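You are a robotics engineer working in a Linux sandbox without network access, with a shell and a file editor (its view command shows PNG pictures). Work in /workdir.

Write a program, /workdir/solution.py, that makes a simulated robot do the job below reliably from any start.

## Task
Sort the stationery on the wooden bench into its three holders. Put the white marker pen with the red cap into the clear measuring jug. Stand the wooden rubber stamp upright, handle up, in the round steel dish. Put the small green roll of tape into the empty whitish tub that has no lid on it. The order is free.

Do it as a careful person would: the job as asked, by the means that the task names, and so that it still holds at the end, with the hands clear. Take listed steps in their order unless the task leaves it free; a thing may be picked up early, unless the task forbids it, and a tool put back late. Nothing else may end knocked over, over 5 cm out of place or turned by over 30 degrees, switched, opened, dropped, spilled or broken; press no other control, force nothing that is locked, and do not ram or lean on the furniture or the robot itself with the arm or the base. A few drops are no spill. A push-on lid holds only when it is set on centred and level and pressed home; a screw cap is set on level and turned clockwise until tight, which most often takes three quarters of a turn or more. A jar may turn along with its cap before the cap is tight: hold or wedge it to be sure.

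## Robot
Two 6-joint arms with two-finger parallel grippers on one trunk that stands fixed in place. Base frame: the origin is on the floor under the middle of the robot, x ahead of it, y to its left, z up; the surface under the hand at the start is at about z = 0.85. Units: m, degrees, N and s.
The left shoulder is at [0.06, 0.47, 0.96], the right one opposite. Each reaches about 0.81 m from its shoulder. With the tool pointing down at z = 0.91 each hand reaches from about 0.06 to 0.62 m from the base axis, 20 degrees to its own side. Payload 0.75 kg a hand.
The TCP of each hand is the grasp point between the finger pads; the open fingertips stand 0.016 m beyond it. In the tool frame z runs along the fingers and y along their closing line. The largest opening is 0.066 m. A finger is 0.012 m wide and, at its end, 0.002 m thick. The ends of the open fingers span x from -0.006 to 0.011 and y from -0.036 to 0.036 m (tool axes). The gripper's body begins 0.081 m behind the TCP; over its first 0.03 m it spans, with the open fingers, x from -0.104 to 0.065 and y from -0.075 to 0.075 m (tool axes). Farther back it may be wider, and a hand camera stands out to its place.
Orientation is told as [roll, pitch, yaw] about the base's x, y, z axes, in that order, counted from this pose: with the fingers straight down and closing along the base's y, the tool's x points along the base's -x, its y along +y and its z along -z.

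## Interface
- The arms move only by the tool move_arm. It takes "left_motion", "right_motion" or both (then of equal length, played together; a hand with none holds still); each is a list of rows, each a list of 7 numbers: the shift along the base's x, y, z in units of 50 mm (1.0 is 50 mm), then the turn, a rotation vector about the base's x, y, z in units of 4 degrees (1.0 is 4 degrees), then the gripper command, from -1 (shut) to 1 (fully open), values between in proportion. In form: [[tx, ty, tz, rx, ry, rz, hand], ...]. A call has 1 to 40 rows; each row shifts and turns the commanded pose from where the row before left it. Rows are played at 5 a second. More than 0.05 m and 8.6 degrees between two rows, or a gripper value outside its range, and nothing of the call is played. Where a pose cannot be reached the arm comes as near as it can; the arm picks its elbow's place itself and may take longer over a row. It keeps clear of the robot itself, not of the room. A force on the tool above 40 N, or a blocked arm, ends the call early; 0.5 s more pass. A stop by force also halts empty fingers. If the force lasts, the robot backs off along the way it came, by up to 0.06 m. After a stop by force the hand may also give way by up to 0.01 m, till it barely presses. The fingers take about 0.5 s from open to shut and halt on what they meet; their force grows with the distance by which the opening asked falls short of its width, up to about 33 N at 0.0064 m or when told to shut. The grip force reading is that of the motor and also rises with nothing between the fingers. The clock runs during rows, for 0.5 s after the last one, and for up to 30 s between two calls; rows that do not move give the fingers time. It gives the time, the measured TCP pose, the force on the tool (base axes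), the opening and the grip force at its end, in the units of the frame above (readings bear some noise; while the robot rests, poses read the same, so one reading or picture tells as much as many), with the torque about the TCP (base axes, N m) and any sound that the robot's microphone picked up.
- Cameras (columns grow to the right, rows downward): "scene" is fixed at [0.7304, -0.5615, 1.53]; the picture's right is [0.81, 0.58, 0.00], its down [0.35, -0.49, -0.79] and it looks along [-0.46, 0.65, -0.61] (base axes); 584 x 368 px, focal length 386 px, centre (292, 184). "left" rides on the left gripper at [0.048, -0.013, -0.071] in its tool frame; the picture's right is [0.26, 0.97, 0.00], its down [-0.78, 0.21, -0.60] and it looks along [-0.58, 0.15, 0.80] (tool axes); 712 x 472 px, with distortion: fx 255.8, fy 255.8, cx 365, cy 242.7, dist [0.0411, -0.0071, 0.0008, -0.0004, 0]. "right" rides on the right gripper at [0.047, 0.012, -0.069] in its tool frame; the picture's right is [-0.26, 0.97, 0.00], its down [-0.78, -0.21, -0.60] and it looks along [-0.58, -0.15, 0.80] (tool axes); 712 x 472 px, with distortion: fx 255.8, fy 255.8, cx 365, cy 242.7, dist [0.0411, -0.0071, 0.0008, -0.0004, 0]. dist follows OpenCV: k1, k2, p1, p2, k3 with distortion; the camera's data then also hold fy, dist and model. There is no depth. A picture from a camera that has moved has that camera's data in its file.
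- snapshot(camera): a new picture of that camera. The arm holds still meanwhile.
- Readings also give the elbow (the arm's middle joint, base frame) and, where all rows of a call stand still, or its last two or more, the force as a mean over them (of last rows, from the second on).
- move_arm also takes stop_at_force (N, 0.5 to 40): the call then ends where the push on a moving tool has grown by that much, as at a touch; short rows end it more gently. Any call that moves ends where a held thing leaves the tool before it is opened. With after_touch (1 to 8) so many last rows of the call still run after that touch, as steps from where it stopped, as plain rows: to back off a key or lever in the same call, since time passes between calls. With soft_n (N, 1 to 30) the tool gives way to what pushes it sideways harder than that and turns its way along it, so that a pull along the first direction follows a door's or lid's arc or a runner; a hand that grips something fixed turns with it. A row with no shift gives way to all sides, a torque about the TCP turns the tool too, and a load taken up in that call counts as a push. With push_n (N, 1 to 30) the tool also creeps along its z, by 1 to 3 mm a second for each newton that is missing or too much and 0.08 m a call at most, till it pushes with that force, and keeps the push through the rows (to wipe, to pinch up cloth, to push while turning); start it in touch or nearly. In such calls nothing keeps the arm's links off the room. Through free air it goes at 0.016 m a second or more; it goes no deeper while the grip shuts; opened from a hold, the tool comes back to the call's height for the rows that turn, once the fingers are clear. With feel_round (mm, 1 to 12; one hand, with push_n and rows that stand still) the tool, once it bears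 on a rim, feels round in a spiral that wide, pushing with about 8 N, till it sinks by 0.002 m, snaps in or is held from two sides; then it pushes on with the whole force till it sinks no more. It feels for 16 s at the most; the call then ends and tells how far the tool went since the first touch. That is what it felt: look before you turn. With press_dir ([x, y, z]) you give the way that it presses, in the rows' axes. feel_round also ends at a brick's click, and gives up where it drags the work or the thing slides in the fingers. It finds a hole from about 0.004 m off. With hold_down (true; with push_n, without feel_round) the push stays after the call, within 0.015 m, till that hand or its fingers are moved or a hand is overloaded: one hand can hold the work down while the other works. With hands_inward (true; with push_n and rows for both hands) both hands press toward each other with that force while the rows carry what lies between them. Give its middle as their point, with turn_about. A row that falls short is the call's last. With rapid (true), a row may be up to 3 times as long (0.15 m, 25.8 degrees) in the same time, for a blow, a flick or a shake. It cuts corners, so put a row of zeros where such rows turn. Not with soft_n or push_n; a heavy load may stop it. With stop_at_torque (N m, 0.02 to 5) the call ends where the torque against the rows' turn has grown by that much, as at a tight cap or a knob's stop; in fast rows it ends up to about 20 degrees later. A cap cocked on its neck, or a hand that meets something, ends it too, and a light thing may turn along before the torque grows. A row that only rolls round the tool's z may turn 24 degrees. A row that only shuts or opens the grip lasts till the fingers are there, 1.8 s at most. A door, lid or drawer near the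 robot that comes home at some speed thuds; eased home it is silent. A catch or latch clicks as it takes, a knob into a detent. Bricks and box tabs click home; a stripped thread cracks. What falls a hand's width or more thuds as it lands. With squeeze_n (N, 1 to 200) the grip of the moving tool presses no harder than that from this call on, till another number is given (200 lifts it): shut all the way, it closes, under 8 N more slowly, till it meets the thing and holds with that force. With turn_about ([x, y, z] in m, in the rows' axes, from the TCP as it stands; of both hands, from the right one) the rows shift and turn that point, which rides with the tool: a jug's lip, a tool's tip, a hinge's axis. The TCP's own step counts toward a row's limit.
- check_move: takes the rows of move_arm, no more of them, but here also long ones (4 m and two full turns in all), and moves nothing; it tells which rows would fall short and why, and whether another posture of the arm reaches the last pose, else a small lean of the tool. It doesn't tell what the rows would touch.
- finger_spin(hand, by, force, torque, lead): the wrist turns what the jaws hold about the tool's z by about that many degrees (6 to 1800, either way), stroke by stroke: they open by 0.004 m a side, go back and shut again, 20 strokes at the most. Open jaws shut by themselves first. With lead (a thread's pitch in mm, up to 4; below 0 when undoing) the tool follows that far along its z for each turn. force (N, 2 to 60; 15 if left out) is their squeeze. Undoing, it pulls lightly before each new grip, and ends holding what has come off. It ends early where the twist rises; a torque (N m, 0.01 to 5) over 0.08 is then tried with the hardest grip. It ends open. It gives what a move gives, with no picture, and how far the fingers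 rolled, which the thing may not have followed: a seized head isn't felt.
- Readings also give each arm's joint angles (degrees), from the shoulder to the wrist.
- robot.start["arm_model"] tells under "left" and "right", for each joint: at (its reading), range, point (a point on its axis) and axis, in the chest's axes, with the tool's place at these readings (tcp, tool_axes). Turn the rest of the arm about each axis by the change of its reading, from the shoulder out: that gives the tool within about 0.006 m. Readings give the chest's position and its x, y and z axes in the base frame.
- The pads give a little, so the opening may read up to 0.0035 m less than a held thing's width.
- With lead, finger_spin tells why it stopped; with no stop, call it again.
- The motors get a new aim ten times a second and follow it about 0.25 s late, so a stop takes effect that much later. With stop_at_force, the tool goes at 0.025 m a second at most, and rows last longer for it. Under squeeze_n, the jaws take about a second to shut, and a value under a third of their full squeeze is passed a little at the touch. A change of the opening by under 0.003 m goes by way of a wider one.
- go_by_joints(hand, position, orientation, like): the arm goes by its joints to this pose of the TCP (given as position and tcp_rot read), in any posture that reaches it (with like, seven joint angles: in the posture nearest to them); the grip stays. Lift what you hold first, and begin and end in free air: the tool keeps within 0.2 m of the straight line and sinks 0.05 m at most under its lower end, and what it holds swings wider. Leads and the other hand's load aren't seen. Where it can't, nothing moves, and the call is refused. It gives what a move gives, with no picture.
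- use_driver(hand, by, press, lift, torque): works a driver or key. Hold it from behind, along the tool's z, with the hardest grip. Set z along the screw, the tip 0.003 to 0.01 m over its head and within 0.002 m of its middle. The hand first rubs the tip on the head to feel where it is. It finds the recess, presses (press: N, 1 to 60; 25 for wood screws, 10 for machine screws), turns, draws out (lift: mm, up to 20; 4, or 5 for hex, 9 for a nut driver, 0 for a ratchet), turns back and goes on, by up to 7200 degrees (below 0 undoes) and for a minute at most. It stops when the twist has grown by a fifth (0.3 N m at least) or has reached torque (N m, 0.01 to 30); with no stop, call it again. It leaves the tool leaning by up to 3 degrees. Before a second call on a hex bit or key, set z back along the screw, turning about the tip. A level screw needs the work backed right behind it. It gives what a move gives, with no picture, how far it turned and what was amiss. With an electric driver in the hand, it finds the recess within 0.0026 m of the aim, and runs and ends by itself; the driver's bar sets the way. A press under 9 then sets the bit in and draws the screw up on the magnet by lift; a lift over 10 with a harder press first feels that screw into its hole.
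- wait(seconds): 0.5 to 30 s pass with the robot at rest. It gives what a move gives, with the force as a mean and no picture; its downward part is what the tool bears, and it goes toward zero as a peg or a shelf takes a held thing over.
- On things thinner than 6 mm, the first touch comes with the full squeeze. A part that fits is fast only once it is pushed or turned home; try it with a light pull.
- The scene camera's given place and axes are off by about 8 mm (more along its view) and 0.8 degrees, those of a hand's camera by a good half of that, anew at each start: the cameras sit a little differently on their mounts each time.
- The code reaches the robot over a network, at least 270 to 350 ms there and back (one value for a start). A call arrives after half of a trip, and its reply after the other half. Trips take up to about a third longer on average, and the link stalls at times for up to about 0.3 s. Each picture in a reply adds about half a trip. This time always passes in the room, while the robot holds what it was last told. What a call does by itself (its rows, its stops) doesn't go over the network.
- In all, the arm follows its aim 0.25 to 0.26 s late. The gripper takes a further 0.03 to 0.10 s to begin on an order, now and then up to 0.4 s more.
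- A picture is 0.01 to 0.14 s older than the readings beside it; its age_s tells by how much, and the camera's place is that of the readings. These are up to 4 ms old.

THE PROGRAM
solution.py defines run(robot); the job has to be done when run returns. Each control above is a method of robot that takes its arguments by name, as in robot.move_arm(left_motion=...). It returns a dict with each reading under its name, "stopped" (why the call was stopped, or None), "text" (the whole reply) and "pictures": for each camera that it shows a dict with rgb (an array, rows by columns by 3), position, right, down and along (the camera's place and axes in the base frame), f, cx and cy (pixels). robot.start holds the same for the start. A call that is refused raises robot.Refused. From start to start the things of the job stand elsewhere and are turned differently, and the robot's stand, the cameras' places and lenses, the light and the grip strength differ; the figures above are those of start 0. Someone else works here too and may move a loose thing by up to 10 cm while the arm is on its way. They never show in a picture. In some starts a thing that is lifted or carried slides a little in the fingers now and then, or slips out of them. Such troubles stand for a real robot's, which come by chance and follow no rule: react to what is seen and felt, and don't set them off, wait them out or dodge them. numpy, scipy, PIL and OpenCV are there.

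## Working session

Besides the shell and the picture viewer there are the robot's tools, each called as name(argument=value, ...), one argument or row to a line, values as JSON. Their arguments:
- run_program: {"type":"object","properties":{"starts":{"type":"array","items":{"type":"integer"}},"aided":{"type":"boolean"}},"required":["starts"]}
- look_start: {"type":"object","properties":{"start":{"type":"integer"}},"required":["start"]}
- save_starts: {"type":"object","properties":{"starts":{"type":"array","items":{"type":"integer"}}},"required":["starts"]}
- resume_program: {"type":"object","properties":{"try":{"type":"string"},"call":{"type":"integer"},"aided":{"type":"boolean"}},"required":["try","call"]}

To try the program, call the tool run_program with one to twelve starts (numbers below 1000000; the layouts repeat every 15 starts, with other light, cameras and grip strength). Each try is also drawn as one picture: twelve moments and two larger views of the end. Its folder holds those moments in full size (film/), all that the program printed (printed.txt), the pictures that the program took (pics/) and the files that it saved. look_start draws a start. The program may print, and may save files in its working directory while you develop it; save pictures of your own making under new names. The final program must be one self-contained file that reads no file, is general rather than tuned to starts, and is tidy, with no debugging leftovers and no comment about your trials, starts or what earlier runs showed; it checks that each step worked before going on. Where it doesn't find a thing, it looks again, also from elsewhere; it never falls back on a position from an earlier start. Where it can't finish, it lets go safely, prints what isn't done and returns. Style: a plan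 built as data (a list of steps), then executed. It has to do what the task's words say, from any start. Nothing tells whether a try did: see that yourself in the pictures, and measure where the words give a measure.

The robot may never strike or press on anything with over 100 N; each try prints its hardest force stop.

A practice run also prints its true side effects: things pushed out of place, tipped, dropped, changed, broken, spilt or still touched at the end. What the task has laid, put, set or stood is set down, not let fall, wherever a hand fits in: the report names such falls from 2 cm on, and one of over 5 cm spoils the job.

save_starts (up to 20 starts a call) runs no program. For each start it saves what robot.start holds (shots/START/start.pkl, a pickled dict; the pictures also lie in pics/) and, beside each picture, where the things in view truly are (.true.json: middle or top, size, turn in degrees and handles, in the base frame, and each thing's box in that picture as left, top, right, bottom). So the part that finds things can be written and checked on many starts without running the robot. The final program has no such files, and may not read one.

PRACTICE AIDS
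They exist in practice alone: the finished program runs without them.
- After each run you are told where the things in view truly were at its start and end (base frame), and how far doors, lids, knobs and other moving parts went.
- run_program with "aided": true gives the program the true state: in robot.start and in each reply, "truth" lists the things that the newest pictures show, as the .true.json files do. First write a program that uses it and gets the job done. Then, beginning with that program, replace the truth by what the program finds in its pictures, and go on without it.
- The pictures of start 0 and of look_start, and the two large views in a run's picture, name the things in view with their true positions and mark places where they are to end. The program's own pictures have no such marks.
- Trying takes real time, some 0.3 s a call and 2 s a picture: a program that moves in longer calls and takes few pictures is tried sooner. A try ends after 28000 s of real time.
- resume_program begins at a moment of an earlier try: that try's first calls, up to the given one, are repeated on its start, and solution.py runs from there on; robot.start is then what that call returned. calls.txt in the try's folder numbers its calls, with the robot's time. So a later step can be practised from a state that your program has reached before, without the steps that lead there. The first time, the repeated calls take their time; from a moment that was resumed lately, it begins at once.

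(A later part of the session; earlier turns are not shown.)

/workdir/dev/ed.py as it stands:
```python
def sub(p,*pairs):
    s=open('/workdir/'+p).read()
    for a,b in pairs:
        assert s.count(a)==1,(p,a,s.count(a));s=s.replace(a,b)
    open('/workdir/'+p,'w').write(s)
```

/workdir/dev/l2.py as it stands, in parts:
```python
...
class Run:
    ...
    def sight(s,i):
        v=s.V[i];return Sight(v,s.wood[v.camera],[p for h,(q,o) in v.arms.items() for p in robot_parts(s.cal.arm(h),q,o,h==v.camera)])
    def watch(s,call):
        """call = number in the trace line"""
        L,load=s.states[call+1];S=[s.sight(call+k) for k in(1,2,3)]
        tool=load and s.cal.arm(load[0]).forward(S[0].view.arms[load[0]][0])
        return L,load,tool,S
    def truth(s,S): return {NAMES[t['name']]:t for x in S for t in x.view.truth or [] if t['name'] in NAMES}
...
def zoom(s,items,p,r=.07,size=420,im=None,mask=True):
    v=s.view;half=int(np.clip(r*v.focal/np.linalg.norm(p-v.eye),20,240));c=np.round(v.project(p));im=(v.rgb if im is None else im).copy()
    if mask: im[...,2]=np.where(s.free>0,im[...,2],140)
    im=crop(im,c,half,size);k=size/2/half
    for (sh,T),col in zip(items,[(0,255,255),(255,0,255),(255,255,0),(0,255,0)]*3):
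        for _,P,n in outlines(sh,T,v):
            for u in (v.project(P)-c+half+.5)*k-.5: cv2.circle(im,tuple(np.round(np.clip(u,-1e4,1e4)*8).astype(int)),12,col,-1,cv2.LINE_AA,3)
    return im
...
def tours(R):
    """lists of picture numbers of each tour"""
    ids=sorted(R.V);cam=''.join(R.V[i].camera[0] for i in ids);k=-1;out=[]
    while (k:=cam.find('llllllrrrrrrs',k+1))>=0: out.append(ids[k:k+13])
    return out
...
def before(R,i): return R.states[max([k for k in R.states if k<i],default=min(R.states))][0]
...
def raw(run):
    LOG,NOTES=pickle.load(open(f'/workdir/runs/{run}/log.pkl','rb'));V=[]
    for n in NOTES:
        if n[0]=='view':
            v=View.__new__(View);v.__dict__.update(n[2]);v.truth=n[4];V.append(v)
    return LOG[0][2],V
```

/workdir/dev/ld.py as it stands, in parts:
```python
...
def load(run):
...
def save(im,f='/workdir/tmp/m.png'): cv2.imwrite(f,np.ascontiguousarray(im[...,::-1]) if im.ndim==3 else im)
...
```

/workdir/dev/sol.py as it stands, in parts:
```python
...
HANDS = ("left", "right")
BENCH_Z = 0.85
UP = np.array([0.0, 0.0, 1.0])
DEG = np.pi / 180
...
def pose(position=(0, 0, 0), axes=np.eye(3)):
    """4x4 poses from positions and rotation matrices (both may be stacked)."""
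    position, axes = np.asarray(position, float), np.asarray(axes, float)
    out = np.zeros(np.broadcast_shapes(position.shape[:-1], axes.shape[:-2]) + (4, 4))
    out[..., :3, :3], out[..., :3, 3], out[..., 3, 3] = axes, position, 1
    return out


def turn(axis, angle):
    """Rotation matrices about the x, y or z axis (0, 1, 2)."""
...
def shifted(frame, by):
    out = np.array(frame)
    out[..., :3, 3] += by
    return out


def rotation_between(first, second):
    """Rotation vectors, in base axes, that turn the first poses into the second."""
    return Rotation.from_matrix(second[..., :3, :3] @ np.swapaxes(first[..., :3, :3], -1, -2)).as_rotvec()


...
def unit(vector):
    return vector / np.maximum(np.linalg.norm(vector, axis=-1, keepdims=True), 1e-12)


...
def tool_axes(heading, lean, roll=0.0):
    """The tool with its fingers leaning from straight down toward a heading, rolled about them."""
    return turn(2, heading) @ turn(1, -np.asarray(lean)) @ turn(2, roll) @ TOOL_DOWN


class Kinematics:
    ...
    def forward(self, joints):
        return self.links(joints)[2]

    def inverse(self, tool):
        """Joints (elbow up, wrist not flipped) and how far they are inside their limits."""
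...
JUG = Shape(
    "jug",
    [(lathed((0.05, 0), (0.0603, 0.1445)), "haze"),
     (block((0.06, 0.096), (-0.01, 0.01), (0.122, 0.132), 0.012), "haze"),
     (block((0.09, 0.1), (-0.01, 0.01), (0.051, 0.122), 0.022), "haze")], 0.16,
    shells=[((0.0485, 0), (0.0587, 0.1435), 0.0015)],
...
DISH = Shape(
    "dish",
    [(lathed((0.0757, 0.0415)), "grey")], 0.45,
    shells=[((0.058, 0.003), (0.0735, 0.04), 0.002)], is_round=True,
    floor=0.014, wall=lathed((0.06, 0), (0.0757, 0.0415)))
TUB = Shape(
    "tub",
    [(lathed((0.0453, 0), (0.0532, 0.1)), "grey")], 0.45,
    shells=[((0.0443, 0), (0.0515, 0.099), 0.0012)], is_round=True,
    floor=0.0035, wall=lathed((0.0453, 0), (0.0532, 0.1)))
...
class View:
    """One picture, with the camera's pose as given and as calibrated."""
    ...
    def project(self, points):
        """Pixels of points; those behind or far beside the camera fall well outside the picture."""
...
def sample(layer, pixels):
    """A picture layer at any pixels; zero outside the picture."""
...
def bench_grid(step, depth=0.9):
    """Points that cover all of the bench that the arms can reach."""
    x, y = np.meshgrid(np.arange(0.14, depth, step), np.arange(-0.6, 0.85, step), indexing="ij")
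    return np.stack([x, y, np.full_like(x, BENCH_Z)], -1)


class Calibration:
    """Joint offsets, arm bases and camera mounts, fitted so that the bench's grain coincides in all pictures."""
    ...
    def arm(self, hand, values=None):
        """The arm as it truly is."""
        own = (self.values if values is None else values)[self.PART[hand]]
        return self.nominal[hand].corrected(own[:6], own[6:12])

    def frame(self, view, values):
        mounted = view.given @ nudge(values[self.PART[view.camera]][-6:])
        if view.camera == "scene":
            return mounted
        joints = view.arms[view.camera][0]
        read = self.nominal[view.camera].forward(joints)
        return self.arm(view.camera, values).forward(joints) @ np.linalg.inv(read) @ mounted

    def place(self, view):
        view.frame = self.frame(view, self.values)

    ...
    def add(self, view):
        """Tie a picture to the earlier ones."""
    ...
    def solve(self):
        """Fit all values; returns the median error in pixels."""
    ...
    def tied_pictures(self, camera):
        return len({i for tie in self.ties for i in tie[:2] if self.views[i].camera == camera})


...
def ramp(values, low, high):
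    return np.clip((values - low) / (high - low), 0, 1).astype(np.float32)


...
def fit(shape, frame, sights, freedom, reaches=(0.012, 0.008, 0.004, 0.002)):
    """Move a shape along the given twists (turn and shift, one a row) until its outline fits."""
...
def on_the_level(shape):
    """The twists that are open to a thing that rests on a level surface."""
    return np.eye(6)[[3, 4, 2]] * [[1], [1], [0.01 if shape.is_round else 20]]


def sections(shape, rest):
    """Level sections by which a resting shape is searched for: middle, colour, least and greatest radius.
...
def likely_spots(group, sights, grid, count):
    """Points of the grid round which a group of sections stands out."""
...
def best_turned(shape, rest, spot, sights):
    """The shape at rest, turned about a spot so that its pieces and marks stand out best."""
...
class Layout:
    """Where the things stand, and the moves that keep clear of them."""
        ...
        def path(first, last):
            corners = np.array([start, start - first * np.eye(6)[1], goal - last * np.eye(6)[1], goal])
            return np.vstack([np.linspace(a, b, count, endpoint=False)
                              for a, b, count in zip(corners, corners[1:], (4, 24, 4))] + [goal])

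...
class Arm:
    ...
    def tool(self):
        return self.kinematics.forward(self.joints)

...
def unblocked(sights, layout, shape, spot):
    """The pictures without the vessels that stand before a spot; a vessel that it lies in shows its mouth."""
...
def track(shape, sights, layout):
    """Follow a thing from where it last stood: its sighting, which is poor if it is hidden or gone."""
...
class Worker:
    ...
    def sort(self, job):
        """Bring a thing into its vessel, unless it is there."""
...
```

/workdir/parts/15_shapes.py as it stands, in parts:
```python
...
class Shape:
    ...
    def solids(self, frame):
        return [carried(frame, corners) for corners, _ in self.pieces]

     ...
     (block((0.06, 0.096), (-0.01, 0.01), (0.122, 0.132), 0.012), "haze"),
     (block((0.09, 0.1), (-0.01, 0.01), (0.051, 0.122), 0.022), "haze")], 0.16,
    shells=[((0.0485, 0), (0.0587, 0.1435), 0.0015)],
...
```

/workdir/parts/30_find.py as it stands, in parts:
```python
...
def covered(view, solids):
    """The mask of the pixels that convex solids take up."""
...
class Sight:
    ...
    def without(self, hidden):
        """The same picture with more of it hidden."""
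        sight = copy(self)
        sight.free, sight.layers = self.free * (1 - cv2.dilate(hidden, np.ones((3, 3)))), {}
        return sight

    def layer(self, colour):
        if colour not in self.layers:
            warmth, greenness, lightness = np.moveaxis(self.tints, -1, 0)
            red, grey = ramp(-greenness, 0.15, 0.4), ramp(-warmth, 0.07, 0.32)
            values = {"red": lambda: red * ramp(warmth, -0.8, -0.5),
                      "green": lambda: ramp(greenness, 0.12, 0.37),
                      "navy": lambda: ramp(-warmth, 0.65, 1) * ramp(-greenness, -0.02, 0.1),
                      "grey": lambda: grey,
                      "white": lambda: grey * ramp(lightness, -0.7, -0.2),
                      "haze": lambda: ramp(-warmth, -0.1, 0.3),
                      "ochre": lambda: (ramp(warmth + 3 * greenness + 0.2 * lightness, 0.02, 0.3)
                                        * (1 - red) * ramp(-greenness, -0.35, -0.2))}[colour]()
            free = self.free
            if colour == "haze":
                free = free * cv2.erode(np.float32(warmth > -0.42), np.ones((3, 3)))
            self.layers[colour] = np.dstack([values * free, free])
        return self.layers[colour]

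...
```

save_starts(
  starts=[340,341,342,343,344,345,346,347,348,349,350,351,352,353,354,355,356,357,358,359],
)

```text
shots/340: start.pkl, pics/000_scene.true.json, pics/000_right.true.json, pics/000_left.true.json
shots/341: start.pkl, pics/000_scene.true.json, pics/000_right.true.json, pics/000_left.true.json
shots/342: start.pkl, pics/000_scene.true.json, pics/000_right.true.json, pics/000_left.true.json
shots/343: start.pkl, pics/000_scene.true.json, pics/000_right.true.json, pics/000_left.true.json
shots/344: start.pkl, pics/000_scene.true.json, pics/000_right.true.json, pics/000_left.true.json
shots/345: start.pkl, pics/000_scene.true.json, pics/000_right.true.json, pics/000_left.true.json
shots/346: start.pkl, pics/000_scene.true.json, pics/000_right.true.json, pics/000_left.true.json
shots/347: start.pkl, pics/000_scene.true.json, pics/000_right.true.json, pics/000_left.true.json
shots/348: start.pkl, pics/000_scene.true.json, pics/000_right.true.json, pics/000_left.true.json
shots/349: start.pkl, pics/000_scene.true.json, pics/000_right.true.json, pics/000_left.true.json
shots/350: start.pkl, pics/000_scene.true.json, pics/000_right.true.json, pics/000_left.true.json
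shots/351: start.pkl, pics/000_scene.true.json, pics/000_right.true.json, pics/000_left.true.json
shots/352: start.pkl, pics/000_scene.true.json, pics/000_right.true.json, pics/000_left.true.json
shots/353: start.pkl, pics/000_scene.true.json, pics/000_right.true.json, pics/000_left.true.json
shots/354: start.pkl, pics/000_scene.true.json, pics/000_right.true.json, pics/000_left.true.json
shots/355: start.pkl, pics/000_scene.true.json, pics/000_right.true.json, pics/000_left.true.json
shots/356: start.pkl, pics/000_scene.true.json, pics/000_right.true.json, pics/000_left.true.json
shots/357: start.pkl, pics/000_scene.true.json, pics/000_right.true.json, pics/000_left.true.json
shots/358: start.pkl, pics/000_scene.true.json, pics/000_right.true.json, pics/000_left.true.json
shots/359: start.pkl, pics/000_scene.true.json, pics/000_right.true.json, pics/000_left.true.json
```

View /workdir/runs/018_start47/pics/000_left.png

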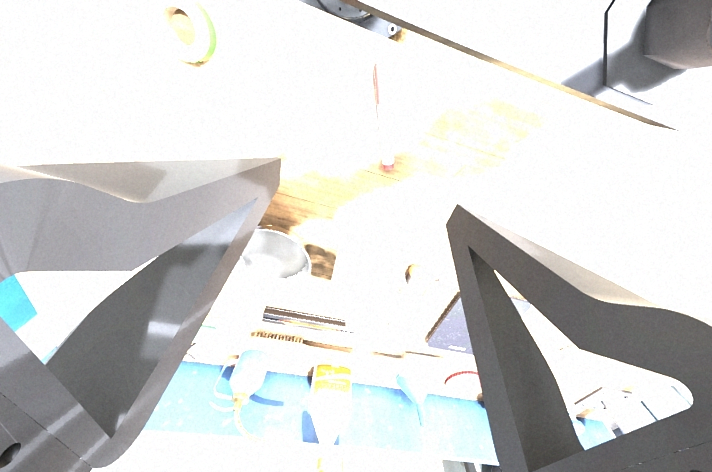

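```bash
cd /workdir && export OMP_NUM_THREADS=1 OPENBLAS_NUM_THREADS=1 && cat > tmp/e2.py <<'E'
import sys;sys.path.insert(0,'/workdir/dev')
from l2 import *
import glob,os,json
rows=[];seen={}
G=bench_grid(0.01)[8:45,25:-25].reshape(-1,3)
for d in sorted(glob.glob('runs/*_start*'))+sorted(glob.glob('shots/*')):
    s=int(d.split('start')[-1].split('/')[-1])
    f=[d+'/pics/000_%s'%c for c in('left','right','scene')]
    if not all(os.path.exists(p+'.png') for p in f) or s in seen: continue
    seen[s]=1
    for p,c in zip(f,'lrs'):
        j=json.load(open(p+'.json'));j['rgb']=cv2.imread(p+'.png')[...,::-1];v=View(j,c,{})
        u=v.project(G);ok=(u>0).all(1)&(u<v.size-1).all(1)
        if c!='s': ok&=(u[:,1]<150)|((u[:,0]>290)&(u[:,0]<440))
        if ok.sum()<50: continue
        px=sample(v.rgb,u[ok]).astype(float)
        rows.append((np.median(px.mean(1)),s,c,np.median(px,0),(px[:,0]>=248).mean(),(px[:,2]>=245).mean()))
rows.sort(key=lambda r:r[0])
print(len(rows),len(seen))
for r in rows[:6]+rows[-22:]: print('%.0f'%r[0],r[1],r[2],r[3],'%.2f %.2f'%r[4:])
print(np.percentile([r[0] for r in rows],[5,25,50,75,95]))
E
python3 tmp/e2.py
```

```text
327 109
52 36 r [68.  53.5 45. ] 0.00 0.00
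57 321 r [70. 58. 55.] 0.00 0.00
59 306 r [70. 61. 54.] 0.00 0.00
60 6 r [74.  63.  55.5] 0.00 0.00
62 351 r [76.5 64.  57. ] 0.00 0.00
63 21 r [71. 64. 57.] 0.00 0.00
182 313 r [218. 188. 140.] 0.18 0.01
183 320 r [232. 181. 134.] 0.28 0.01
184 14 r [223. 187. 141.] 0.24 0.01
184 33 r [225. 189. 136.] 0.24 0.00
185 316 s [223. 190. 141.] 0.16 0.01
186 8 l [224. 186. 151.] 0.15 0.00
186 25 r [234. 189. 136.] 0.33 0.01
186 309 r [228. 187. 144.] 0.25 0.00
186 39 r [225. 190. 146.] 0.14 0.01
187 26 s [223. 190. 135.] 0.34 0.01
188 333 l [225. 193. 147.] 0.16 0.01
189 5 r [235. 190. 140.] 0.33 0.05
190 354 r [241. 194. 137.] 0.42 0.00
191 322 l [234. 195. 146.] 0.36 0.01
192 353 l [243. 195. 141.] 0.45 0.00
194 322 r [238. 196. 150.] 0.30 0.00
200 42 r [236. 202. 162.] 0.35 0.01
201 10 r [252. 206. 147.] 0.57 0.03
202 316 r [247. 207. 152.] 0.49 0.00
203 13 r [252.  206.5 152. ] 0.55 0.01
225 34 r [254. 236. 186.] 0.66 0.05
254 47 l [254. 254. 254.] 0.97 0.85
[118.2   136.    150.333 162.833 185.367]
```

```bash
cd /workdir && export OMP_NUM_THREADS=1 OPENBLAS_NUM_THREADS=1 && cat > tmp/e3.py <<'E'
import sys;sys.path.insert(0,'/workdir/dev')
from l2 import *
import glob
for d in sorted(glob.glob('runs/018*'))+sorted(glob.glob('runs/016*'))[:6]:
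    try: R=Run(d[5:])
    except Exception as e: continue
    o=[]
    for h,s in(('left',1),('right',-1)):
        for p in((.4,.3*s,.88),(.35,0,.88)):
            T=pose(p,tool_axes(-30*s,20,0));q=R.cal.nominal[h].inverse(T)[0];U=R.cal.arm(h).forward(q)
            o.append('%s %.1f'%(np.round(1000*(U-T)[:3,3]).astype(int),np.linalg.norm(rotation_between(T,U))/DEG))
    print(d[-2:],' | '.join(o))
st,V=raw('018_start47')
c=Calibration(st)
ims=[]
for v in [v for v in V if v.camera=='left'][:6]+[V[6],V[12]]:
    c.place(v);f=sample(v.rgb,v.project(c.grid));ims.append(cv2.resize(f,None,fx=.36,fy=.36,interpolation=cv2.INTER_AREA))
save(np.vstack([np.hstack(ims[i:i+4]) for i in(0,4)]))
E
python3 tmp/e3.py
```

```text
37 [ 4 -5  7] 5.7 | [-40  85   4] 6.5 | [-3 -1  2] 1.5 | [-37 -88   2] 1.4
38 [ 3  3 12] 5.6 | [-40  92   9] 6.5 | [ 3  9 -2] 2.9 | [-39 -83   0] 2.5
39 [-8  6 -8] 4.6 | [-34  92  -6] 3.5 | [-3 -5 -2] 2.7 | [-35 -92  -1] 2.0
40 [-2  2  4] 4.5 | [-39  91   3] 4.7 | [0 1 2] 1.8 | [-38 -88   0] 1.2
41 [ 0 -6  1] 1.6 | [-42  85   1] 1.6 | [ 2 -1  4] 1.8 | [-37 -90   2] 1.4
42 [ 2 -2  1] 1.6 | [-34  86   1] 1.9 | [ 0  3 -2] 2.6 | [-34 -85   0] 2.5
43 [-3  6 -3] 3.2 | [-31  92  -1] 2.8 | [ 9 11 -2] 5.8 | [-33 -80  -1] 5.4
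44 [  4 -13  -2] 4.8 | [-40  80  -2] 3.9 | [ -8 -17   1] 6.6 | [ -30 -100    1] 5.1
45 [2 1 5] 2.7 | [-37  89   4] 1.6 | [-4  0 -2] 1.8 | [-37 -88  -3] 2.0
46 [-8  6 -4] 5.2 | [-34  92  -3] 3.5 | [-5 -4  2] 2.8 | [-39 -92   2] 3.2
48 [ 1 -2  9] 4.1 | [-44  88   7] 4.3 | [-3 -3  3] 1.5 | [-38 -90   1] 1.4
16 [-9  6 -4] 5.0 | [-35  92  -2] 3.5 | [-5 -4  1] 2.9 | [-39 -92   2] 3.3
17 [-5  5  0] 4.0 | [-36  92   0] 2.8 | [-3 -4  3] 5.8 | [-37 -91   1] 5.7
18 [2 0 8] 4.1 | [-42  89   6] 4.5 | [-5 -2  3] 1.3 | [-40 -89   1] 1.3
19 [ 2 -8 -5] 2.8 | [-36  83  -4] 2.8 | [-1 -6  3] 3.7 | [-35 -93   2] 3.6
20 [-2  1 -2] 1.0 | [-36  89  -3] 1.0 | [5 4 4] 3.5 | [-37 -86   2] 3.7
21 [ 2 -2  5] 2.2 | [-37  87   4] 2.0 | [2 6 1] 5.6 | [-39 -84   0] 4.6
```

View /workdir/tmp/m.png

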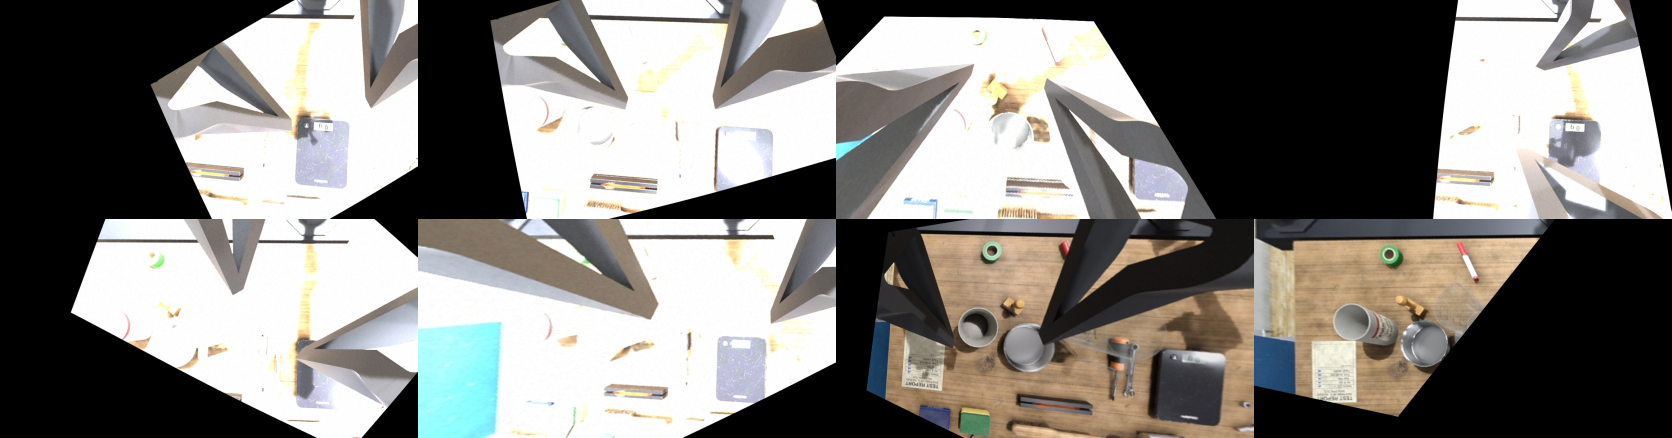

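```bash
cd /workdir && export OMP_NUM_THREADS=1 OPENBLAS_NUM_THREADS=1 && cat > tmp/e4.py <<'E'
import sys;sys.path.insert(0,'/workdir/dev')
from l2 import *
import glob
for d in sorted(glob.glob('runs/01[678]*'))[int(sys.argv[1])::2]:
    st,V=raw(d[5:]);V=V[:13];c=Calibration(st);n=[]
    for v in V:
        k=len(c.views);c.add(v);n.append(len(c.grains[-1][0]) if len(c.views)>k else 0)
    print(d[-2:],'%.2f'%c.solve(),[c.tied_pictures(h) for h in(*HANDS,'scene')],'scene ties',sum(12 in(t[0],) or c.views[t[0]].camera=='scene' for t in c.ties),'least grains',min(n[:6]),min(n[6:12]),n[12],flush=True)
E
(python3 tmp/e4.py 0 > tmp/o0 & python3 tmp/e4.py 1 > tmp/o1; wait); sort tmp/o0 tmp/o1; grep -v "^ *[0-9.]* *\(move\|glide\)" runs/018_start38/trace.txt | head -20 | cut -c1-200
```

```text
16 0.11 [6, 6, 1] scene ties 10 least grains 985 420 1267
17 0.11 [6, 6, 1] scene ties 8 least grains 903 400 788
18 0.11 [6, 6, 1] scene ties 10 least grains 987 929 1507
19 0.11 [6, 6, 1] scene ties 11 least grains 667 741 896
20 0.12 [6, 6, 1] scene ties 10 least grains 612 658 1211
21 0.12 [6, 6, 1] scene ties 8 least grains 630 346 782
22 0.11 [6, 6, 1] scene ties 8 least grains 837 654 644
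23 0.12 [6, 6, 1] scene ties 11 least grains 456 624 810
24 0.11 [6, 6, 1] scene ties 12 least grains 558 857 944
25 0.12 [6, 6, 1] scene ties 12 least grains 824 856 1309
26 0.10 [6, 6, 1] scene ties 12 least grains 921 798 929
27 0.11 [6, 6, 1] scene ties 10 least grains 818 564 1133
31 0.10 [6, 6, 1] scene ties 12 least grains 894 821 1204
32 0.11 [6, 6, 1] scene ties 10 least grains 908 849 1376
33 0.13 [6, 6, 1] scene ties 11 least grains 644 696 1286
34 0.11 [6, 6, 1] scene ties 10 least grains 715 705 710
35 0.11 [6, 6, 1] scene ties 12 least grains 857 1095 1291
36 0.11 [6, 6, 1] scene ties 6 least grains 602 460 575
37 0.10 [6, 6, 1] scene ties 12 least grains 874 699 894
38 0.11 [6, 6, 1] scene ties 9 least grains 927 885 1164
39 0.09 [6, 6, 1] scene ties 11 least grains 947 828 1381
40 0.13 [6, 6, 1] scene ties 12 least grains 579 790 1062
41 0.09 [6, 6, 1] scene ties 11 least grains 845 727 1267
42 0.11 [6, 6, 1] scene ties 11 least grains 1069 536 472
43 0.11 [6, 6, 1] scene ties 9 least grains 851 1058 1113
44 0.11 [6, 6, 1] scene ties 10 least grains 880 708 1082
45 0.11 [6, 6, 1] scene ties 10 least grains 828 760 1369
46 0.11 [6, 6, 1] scene ties 8 least grains 712 859 742
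47 0.10 [0, 6, 1] scene ties 6 least grains 82 801 1210
48 0.10 [6, 6, 1] scene ties 12 least grains 1036 1074 920
  locate tub 0.49 seen 6.5 [449, -329, 850] err [4, 3, 0] tilt 0
  locate dish 0.66 seen 8.6 [509, -27, 850] err [0, 5, 0] tilt None
  locate jug 0.10 seen 2.7 [895, 44, 850] err [517, -106, 0] tilt 0
  locate tape 0.70 seen 5.2 [275, -302, 850] err [4, 2, 0] tilt 0
  locate marker 0.50 seen 7.3 [257, 95, 859] err [0, 2, 0] tilt 0
  locate stamp 0.42 seen 5.6 [226, -67, 850] err [1, 2, 1] tilt 0
  spots 40
[31 85s] look_round [895, 44, 850]
  track jug 0.03 seen 0.1 shift 7.5 err [523, -104, 0] tilt 0
[32 85s] sort TROUBLE the jug is gone from its place
[32 85s] RECOVER
[33 102s] opening 0.066 0.0659 0.0
[34 104s] opening 0.066 0.0659 0.1
  locate tub 0.48 seen 5.5 [449, -328, 850] err [4, 4, 0] tilt 0
  locate dish 0.67 seen 9.0 [509, -27, 850] err [0, 5, 0] tilt None
  locate jug 0.19 seen 6.7 [369, 170, 850] err [3, 3, 0] tilt 0
  locate tape 0.71 seen 5.2 [275, -302, 850] err [4, 2, 0] tilt 0
  locate marker 0.51 seen 7.0 [257, 95, 859] err [-1, 2, 0] tilt 0
  locate stamp 0.47 seen 6.5 [226, -68, 850] err [1, 1, 1] tilt 0
[63 182s] choose stamp right hold 5
```

```bash
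cd /workdir && export OMP_NUM_THREADS=1 OPENBLAS_NUM_THREADS=1 && cat > tmp/e5.py <<'E'
import sys;sys.path.insert(0,'/workdir/dev')
from l2 import *
R=Run('018_start38');T=tours(R);print(T)
ims=[]
for ids in T[:2]:
    S=[R.sight(i) for i in ids];print([ (R.truth([s]).get(JUG) or {}).get('centre') for s in S])
    L=Layout({k:v for k,v in before(R,ids[-1]+50).frames.items() if k in(TUB,DISH)})
    U=unblocked(S,L,JUG,np.zeros(3));g=bench_grid(.004,.9)
    print(np.round(likely_spots(sections(JUG,pose())[0],U,g,10)[:,:2],3).tolist())
    t=R.truth(S)[JUG];print(t)
    F=R.states[max(R.states)][0].frames[JUG]
    print(fit(JUG,F,U,on_the_level(JUG)))
    row=[]
    for s in U:
        u=s.view.project(F[:3,3]+UP*.07)
        if (u>0).all() and (u<s.view.size).all(): row.append(zoom(s,[(JUG,F)],F[:3,3]+UP*.07,.16,240))
    ims.append(np.hstack((row+[np.zeros((240,240,3),np.uint8)]*7)[:7]))
save(np.vstack(ims))
E
python3 tmp/e5.py
```

```text
[[5, 7, 9, 11, 13, 15, 19, 21, 23, 25, 27, 29, 31], [37, 39, 41, 43, 45, 47, 51, 53, 55, 57, 59, 61, 63]]
[[0.386, 0.168, 0.922], [0.386, 0.168, 0.922], [0.386, 0.168, 0.922], [0.386, 0.168, 0.922], [0.386, 0.168, 0.922], [0.386, 0.168, 0.922], [0.386, 0.168, 0.922], [0.386, 0.168, 0.922], [0.386, 0.168, 0.922], [0.386, 0.168, 0.922], [0.386, 0.168, 0.922], [0.386, 0.168, 0.922], [0.386, 0.168, 0.922]]
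[[0.896, 0.04], [0.596, -0.312], [0.592, 0.48], [0.624, 0.452], [0.596, 0.276], [0.884, 0.076], [0.592, 0.536], [0.368, 0.168], [0.552, 0.276], [0.896, 0.016]]
{'name': 'sample jug', 'centre': [0.386, 0.168, 0.922], 'size': [0.173, 0.12, 0.145], 'yaw': 3.0, 'tilt': 0, 'foot_top_z': [0.85, 0.995], 'handles': [[0.466, 0.172, 0.93]]}
Sighting(frame=array([[ 0.999, -0.036,  0.   ,  0.368],
       [ 0.036,  0.999,  0.   ,  0.17 ],
       [ 0.   ,  0.   ,  1.   ,  0.85 ],
       [ 0.   ,  0.   ,  0.   ,  1.   ]]), score=np.float64(0.1625435831010482), seen=np.float32(6.16082))
[[0.386, 0.168, 0.922], [0.386, 0.168, 0.922], [0.386, 0.168, 0.922], [0.386, 0.168, 0.922], [0.386, 0.168, 0.922], [0.386, 0.168, 0.922], [0.386, 0.168, 0.922], [0.386, 0.168, 0.922], [0.386, 0.168, 0.922], [0.386, 0.168, 0.922], [0.386, 0.168, 0.922], [0.386, 0.168, 0.922], [0.386, 0.168, 0.922]]
[[0.588, 0.492], [0.368, 0.168], [0.58, 0.468], [0.592, -0.288], [0.576, 0.416], [0.576, 0.28], [0.592, -0.308], [0.388, 0.204], [0.588, 0.548], [0.668, -0.004]]
{'name': 'sample jug', 'centre': [0.386, 0.168, 0.922], 'size': [0.173, 0.12, 0.145], 'yaw': 3.0, 'tilt': 0, 'foot_top_z': [0.85, 0.995], 'handles': [[0.466, 0.172, 0.93]]}
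Sighting(frame=array([[ 0.999, -0.036,  0.   ,  0.369],
       [ 0.036,  0.999,  0.   ,  0.17 ],
       [ 0.   ,  0.   ,  1.   ,  0.85 ],
       [ 0.   ,  0.   ,  0.   ,  1.   ]]), score=np.float64(0.18723132385755858), seen=np.float32(6.655884))
```

View /workdir/tmp/m.png

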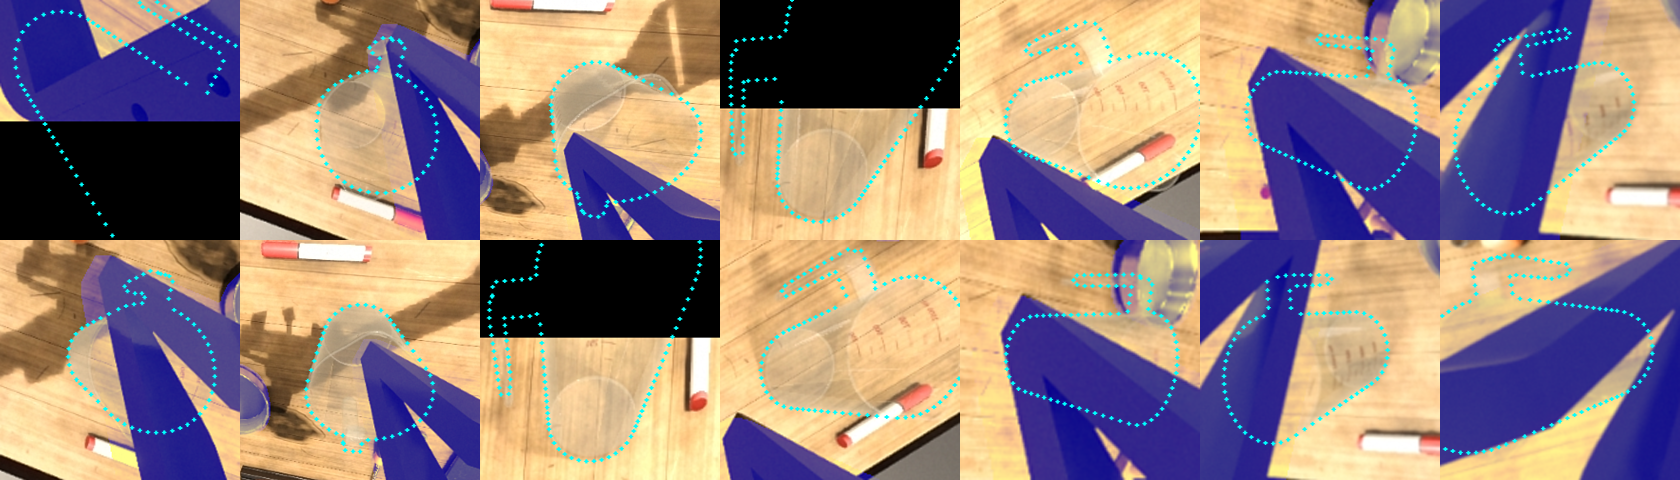

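```bash
cd /workdir && export OMP_NUM_THREADS=1 OPENBLAS_NUM_THREADS=1 && cat > tmp/e6.py <<'E'
import sys;sys.path.insert(0,'/workdir/dev')
from l2 import *
import glob
def jugframe(t):
    y=t['yaw']*DEG;h=np.array(t['handles'][0])-t['centre'];h[2]=0;h=unit(h)
    return pose(np.array([*t['centre'][:2],BENCH_Z])-.02*h,turn(2,np.arctan2(h[1],h[0])))
def cases(k):
    for d in sorted(glob.glob('/workdir/runs/01[678]*'))[k::2]:
        if d.endswith('47'): continue
        R=Run(d.split('/')[-1]);ids=tours(R)[0];S=[R.sight(i) for i in ids]
        tr=[R.truth([s]).get(JUG) for s in S];tr=[t for t in tr if t]
        if np.ptp([t['centre'] for t in tr],axis=0).max()>.004: print(d[-2:],'moved');continue
        L=Layout({k:v for k,v in R.states[min(R.states)][0].frames.items() if k in(TUB,DISH)})
        yield d[-2:],R,unblocked(S,L,JUG,np.zeros(3)),jugframe(tr[0])
if __name__=='__main__':
  for n,R,U,F in cases(int(sys.argv[1])):
    g=bench_grid(.004,.9);sp=likely_spots(sections(JUG,pose())[0],U,g,16);d=np.linalg.norm(sp-F[:3,3],axis=1)
    rank=int(np.argmax(d<.02)) if (d<.02).any() else -1
    tr=fit(JUG,F,U,on_the_level(JUG))
    fl=[fit(JUG,best_turned(JUG,pose(),s,U),U,on_the_level(JUG)) for s in sp[d>.05]];fl=[f for f in fl if np.linalg.norm(f.frame[:3,3]-F[:3,3])>.03]
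    b=max(fl,key=lambda f:f.merit)
    print(n,'rank',rank,'true %.2f false %.2f'%(tr.merit,b.merit),np.round(b.frame[:2,3],2),'wood',*[np.round(R.wood[c][[0,2]],2) for c in(*HANDS,'scene')],flush=True)
E
(python3 tmp/e6.py 0 > tmp/o0 & python3 tmp/e6.py 1 > tmp/o1; wait); sort tmp/o0 tmp/o1
```

```text
16 rank 0 true 0.30 false 0.10 [0.21 0.14] wood [0.52 5.15] [0.41 5.14] [0.46 5.08]
17 rank 0 true 0.24 false 0.09 [0.89 0.08] wood [0.4  5.07] [0.34 5.14] [0.34 5.08]
18 rank 0 true 0.30 false 0.11 [ 0.59 -0.29] wood [0.63 4.87] [0.6  4.87] [0.67 4.91]
19 rank 0 true 0.33 false 0.08 [ 0.59 -0.24] wood [0.48 5.11] [0.52 5.08] [0.54 5.07]
20 rank 0 true 0.31 false 0.11 [0.9  0.08] wood [0.52 4.83] [0.43 4.93] [0.43 4.99]
21 rank 0 true 0.28 false 0.13 [0.2  0.29] wood [0.53 4.96] [0.41 5.1 ] [0.6  4.86]
22 rank 0 true 0.26 false 0.07 [ 0.59 -0.21] wood [0.36 5.14] [0.41 5.1 ] [0.43 4.92]
23 rank 0 true 0.22 false 0.17 [0.15 0.08] wood [0.6  5.05] [0.44 5.14] [0.54 5.01]
24 rank 0 true 0.29 false 0.11 [0.92 0.03] wood [0.45 4.92] [0.5  5.01] [0.42 5.17]
25 rank 0 true 0.30 false 0.10 [ 0.14 -0.35] wood [0.57 5.13] [0.5  5.24] [0.59 5.07]
26 rank 0 true 0.33 false 0.09 [0.89 0.03] wood [0.53 5.07] [0.51 5.19] [0.57 5.25]
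27 rank 0 true 0.31 false 0.12 [ 0.82 -0.3 ] wood [0.68 4.87] [0.66 4.89] [0.57 4.91]
31 rank 0 true 0.36 false 0.10 [ 0.73 -0.45] wood [0.6  4.96] [0.55 5.05] [0.57 4.95]
32 rank 0 true 0.28 false 0.10 [0.89 0.08] wood [0.55 5.09] [0.58 5.18] [0.57 4.99]
33 rank 0 true 0.24 false 0.10 [ 0.58 -0.29] wood [0.51 5.15] [0.5  5.19] [0.49 5.21]
34 rank 0 true 0.30 false 0.10 [ 0.59 -0.25] wood [0.46 4.95] [0.34 5.39] [0.46 4.88]
35 rank 0 true 0.31 false 0.10 [0.9  0.08] wood [0.44 4.89] [0.48 4.92] [0.55 4.82]
36 rank 0 true 0.27 false 0.13 [0.2  0.27] wood [0.5  5.06] [0.49 5.12] [0.5  4.81]
37 rank 0 true 0.27 false 0.09 [ 0.77 -0.39] wood [0.57 5.  ] [0.52 4.99] [0.41 4.98]
38 rank 7 true 0.16 false 0.10 [0.89 0.04] wood [0.57 5.24] [0.54 5.16] [0.58 5.1 ]
39 rank 0 true 0.26 false 0.10 [ 0.59 -0.34] wood [0.46 5.15] [0.41 5.17] [0.43 5.2 ]
40 rank 0 true 0.30 false 0.09 [ 0.59 -0.29] wood [0.55 5.13] [0.52 5.15] [0.43 5.07]
41 rank 0 true 0.31 false 0.08 [ 0.59 -0.34] wood [0.54 5.02] [0.36 5.16] [0.46 5.06]
42 rank 0 true 0.25 false 0.08 [ 0.68 -0.14] wood [0.44 5.12] [0.35 5.3 ] [0.31 5.11]
43 rank 0 true 0.29 false 0.09 [ 0.65 -0.34] wood [0.51 4.97] [0.5  5.08] [0.46 4.97]
44 rank 0 true 0.25 false 0.10 [ 0.59 -0.3 ] wood [0.43 5.24] [0.46 5.21] [0.37 5.19]
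45 rank 0 true 0.29 false 0.11 [0.9  0.09] wood [0.52 4.95] [0.46 5.18] [0.49 4.89]
46 rank 0 true 0.32 false 0.10 [ 0.73 -0.45] wood [0.6  5.02] [0.55 5.05] [0.51 4.94]
48 rank 0 true 0.30 false 0.11 [ 0.59 -0.29] wood [0.67 4.94] [0.53 4.95] [0.55 4.93]
```

```bash
cd /workdir && export OMP_NUM_THREADS=1 OPENBLAS_NUM_THREADS=1 && cat > tmp/e7.py <<'E'
import sys;sys.path.insert(0,'/workdir/dev');sys.path.insert(0,'/workdir/tmp')
from l2 import *
from e6 import jugframe
import pickle
VAR={'cur':(0,0,-.1,.3,-.42),'narrow':(0,0,-.08,.2,-.42),'narrow2':(0,0,-.05,.15,-.35),'l-.1':(0,-.1,-.1,.25,-.42),'l+.1':(0,.1,-.1,.25,-.42),'g+1':(1,0,-.1,.25,-.42),'g-1':(-1,0,-.1,.25,-.42),'cut.33':(0,0,-.1,.25,-.33)}
for n in ['018_start38','016_start23','016_start17','016_start21','017_start36','018_start42','017_start33','016_start27'][int(sys.argv[1])::2]:
    R=Run(n);ids=tours(R)[0];S=[R.sight(i) for i in ids];F=jugframe(R.truth(S)[JUG])
    L=Layout({k:v for k,v in R.states[min(R.states)][0].frames.items() if k in(TUB,DISH)});U=unblocked(S,L,JUG,np.zeros(3));o=[]
    for name,(a,b,lo,hi,cut) in VAR.items():
        for s in U:
            w,g,l=np.moveaxis(s.tints,-1,0);free=s.free*cv2.erode(np.float32(w>cut),np.ones((3,3)))
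            s.layers['haze']=np.dstack([ramp(-(w+a*g+b*l),lo,hi)*free,free])
        sp=likely_spots(sections(JUG,pose())[0],U,bench_grid(.004,.9),10);d=np.linalg.norm(sp-F[:3,3],axis=1)
        rank=int(np.argmax(d<.02)) if (d<.02).any() else -1
        tr=fit(JUG,F,U,on_the_level(JUG))
        fl=[fit(JUG,best_turned(JUG,pose(),s,U),U,on_the_level(JUG)) for s in sp[d>.05]];fl=[f for f in fl if np.linalg.norm(f.frame[:3,3]-F[:3,3])>.03]
        o.append('%s r%d %.2f/%.2f'%(name,rank,tr.merit,max(f.merit for f in fl)))
    print(n[-2:],' | '.join(o),flush=True)
E
(python3 tmp/e7.py 0 > tmp/o0 & python3 tmp/e7.py 1 > tmp/o1; wait); sort tmp/o0 tmp/o1
```

```text
17 cur r0 0.24/0.09 | narrow r0 0.31/0.09 | narrow2 r0 0.37/0.08 | l-.1 r0 0.28/0.10 | l+.1 r0 0.25/0.09 | g+1 r0 0.28/0.09 | g-1 r0 0.27/0.10 | cut.33 r0 0.27/0.07
21 cur r0 0.28/0.13 | narrow r0 0.34/0.15 | narrow2 r0 0.40/0.19 | l-.1 r0 0.33/0.12 | l+.1 r0 0.27/0.12 | g+1 r0 0.31/0.14 | g-1 r0 0.30/0.14 | cut.33 r0 0.30/0.18
23 cur r0 0.22/0.17 | narrow r0 0.29/0.19 | narrow2 r0 0.34/0.20 | l-.1 r0 0.25/0.09 | l+.1 r0 0.24/0.18 | g+1 r0 0.26/0.10 | g-1 r0 0.24/0.15 | cut.33 r0 0.25/0.17
27 cur r0 0.31/0.08 | narrow r0 0.40/0.11 | narrow2 r0 0.46/0.11 | l-.1 r0 0.35/0.09 | l+.1 r0 0.33/0.09 | g+1 r0 0.36/0.10 | g-1 r0 0.33/0.09 | cut.33 r0 0.34/0.09
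33 cur r0 0.24/0.10 | narrow r0 0.32/0.12 | narrow2 r0 0.38/0.08 | l-.1 r0 0.29/0.11 | l+.1 r0 0.25/0.11 | g+1 r0 0.28/0.11 | g-1 r0 0.26/0.11 | cut.33 r0 0.27/0.07
36 cur r0 0.27/0.13 | narrow r0 0.33/0.13 | narrow2 r0 0.41/0.18 | l-.1 r0 0.31/0.12 | l+.1 r0 0.27/0.13 | g+1 r0 0.30/0.11 | g-1 r0 0.28/0.14 | cut.33 r0 0.29/0.09
38 cur r7 0.16/0.10 | narrow r1 0.22/0.10 | narrow2 r0 0.26/0.10 | l-.1 r3 0.18/0.11 | l+.1 r2 0.18/0.10 | g+1 r1 0.21/0.10 | g-1 r-1 0.16/0.09 | cut.33 r0 0.18/0.08
42 cur r0 0.25/0.08 | narrow r0 0.32/0.09 | narrow2 r0 0.39/0.12 | l-.1 r0 0.29/0.08 | l+.1 r0 0.26/0.08 | g+1 r0 0.29/0.08 | g-1 r0 0.27/0.08 | cut.33 r0 0.28/0.07
```

```bash
cd /workdir && export OMP_NUM_THREADS=1 OPENBLAS_NUM_THREADS=1 && sed -i "s/^VAR=.*/VAR={'A':(1,-.05,-.06,.17,-.37),'B':(1,-.1,-.06,.17,-.37),'C':(.6,-.05,-.05,.15,-.42),'D':(1.5,-.05,-.06,.17,-.4),'E':(1,0,-.06,.17,-.37),'F':(1,-.05,-.04,.12,-.37)}/" tmp/e7.py && (python3 tmp/e7.py 0 > tmp/o0 & python3 tmp/e7.py 1 > tmp/o1; wait); sort tmp/o0 tmp/o1; grep -h "track jug" runs/01[68]*/trace.txt | awk '{print $3,$5}' | python3 -c "
import sys,numpy as np
a=np.loadtxt(sys.stdin);print(len(a));m=a[:,1]>.6;print(np.percentile(a[m,0],[0,1,5,25,50,75,100]),m.mean())"
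```

```text
17 A r0 0.35/0.08 | B r0 0.36/0.09 | C r0 0.36/0.08 | D r0 0.35/0.10 | E r0 0.35/0.08 | F r0 0.37/0.08
21 A r0 0.39/0.17 | B r0 0.40/0.09 | C r0 0.40/0.14 | D r0 0.39/0.16 | E r0 0.38/0.18 | F r0 0.41/0.18
23 A r0 0.32/0.17 | B r0 0.32/0.12 | C r0 0.34/0.20 | D r0 0.32/0.17 | E r0 0.32/0.10 | F r0 0.34/0.10
27 A r0 0.44/0.17 | B r0 0.44/0.17 | C r0 0.46/0.11 | D r0 0.45/0.14 | E r0 0.44/0.15 | F r0 0.47/0.16
33 A r0 0.37/0.09 | B r0 0.38/0.09 | C r0 0.39/0.11 | D r0 0.37/0.11 | E r0 0.36/0.08 | F r0 0.41/0.09
36 A r0 0.40/0.08 | B r0 0.40/0.07 | C r0 0.40/0.13 | D r0 0.39/0.12 | E r0 0.39/0.11 | F r0 0.42/0.09
38 A r0 0.26/0.10 | B r0 0.26/0.10 | C r0 0.27/0.11 | D r0 0.28/0.10 | E r0 0.27/0.10 | F r0 0.28/0.10
42 A r0 0.38/0.10 | B r0 0.38/0.10 | C r0 0.38/0.09 | D r0 0.37/0.09 | E r0 0.37/0.10 | F r0 0.40/0.10
462
[0.15 0.15 0.19 0.22 0.26 0.3  0.5 ] 0.9653679653679653
```

```bash
cd /workdir && export OMP_NUM_THREADS=1 OPENBLAS_NUM_THREADS=1 && cat > tmp/e8.py <<'E'
import sys;sys.path.insert(0,'/workdir/dev');sys.path.insert(0,'/workdir/tmp')
from l2 import *
from e6 import jugframe
import glob,collections
tag=sys.argv[2]
rng=np.random.default_rng(int(sys.argv[1]));C=collections.Counter();sc=[];er=[]
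for d in sorted(glob.glob('runs/018*')+glob.glob('runs/016*'))[int(sys.argv[1])::2]:
    if d.endswith('47'): continue
    R=Run(d[5:]);ks=sorted(R.states)
    for k in ks[1::4]:
        try: L,load,tool,S=R.watch(k-1)
        except KeyError: continue
        t=R.truth(S).get(JUG)
        if JUG not in L.frames or not t: continue
        F=jugframe(t)
        if np.linalg.norm(L.frames[JUG][:3,3]-F[:3,3])>.012: continue
        if load: S=[s.without(covered(s.view,load[1].solids(tool@load[2]))) for s in S]
        F=L.frames[JUG];f=track(JUG,S,L);sc.append(f.merit);er.append(np.linalg.norm((f.frame-F)[:3,3]))
        C['stay_'+('seen' if f.merit>JUG.least_score else 'absent' if f.seen>.6 and f.score<.4*JUG.least_score else 'unseen')]+=1
        a=rng.uniform(0,7);L.frames[JUG]=shifted(F,rng.uniform(.03,.1)*np.array([np.cos(a),np.sin(a),0]));f=track(JUG,S,L)
        ok=np.linalg.norm((f.frame-F)[:3,3])<.01
        C['move_'+(('found' if ok else 'WRONG') if f.merit>JUG.least_score else 'absent' if f.seen>.6 and f.score<.4*JUG.least_score else 'MISSED')]+=1
print(tag,dict(C),np.round(np.percentile(sc,[0,5,25,50]),2),np.round(1000*np.percentile(er,[50,90,100]),1))
E
python3 dev/build.py; (python3 tmp/e8.py 0 old & python3 tmp/e8.py 1 old; wait)
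python3 - <<'E'
import sys;sys.path.insert(0,'dev')
from ed import sub
sub('parts/30_find.py',('ramp(-warmth, -0.1, 0.3),','ramp(0.1 * lightness - warmth - greenness, -0.06, 0.17),'),('warmth > -0.42','warmth > -0.37'))
sub('parts/15_shapes.py',('0.022), "haze")], 0.16,','0.022), "haze")], 0.2,'))
E
python3 dev/build.py; (python3 tmp/e8.py 0 new & python3 tmp/e8.py 1 new; wait)
```

```text
old {'stay_seen': 48, 'move_found': 48, 'stay_unseen': 2, 'move_MISSED': 2} [0.07 0.18 0.23 0.26] [0.8 2.8 6.6]
old {'stay_seen': 53, 'move_found': 52, 'stay_unseen': 4, 'move_MISSED': 2, 'move_absent': 3} [0.05 0.15 0.2  0.26] [1.2 4.4 8.3]
new {'stay_seen': 48, 'move_found': 48, 'stay_unseen': 2, 'move_MISSED': 2} [0.12 0.29 0.33 0.4 ] [0.8 3.1 7.3]
new {'stay_seen': 55, 'move_found': 55, 'stay_unseen': 2, 'move_MISSED': 2} [0.09 0.26 0.3  0.38] [1.1 5.3 8.5]
```

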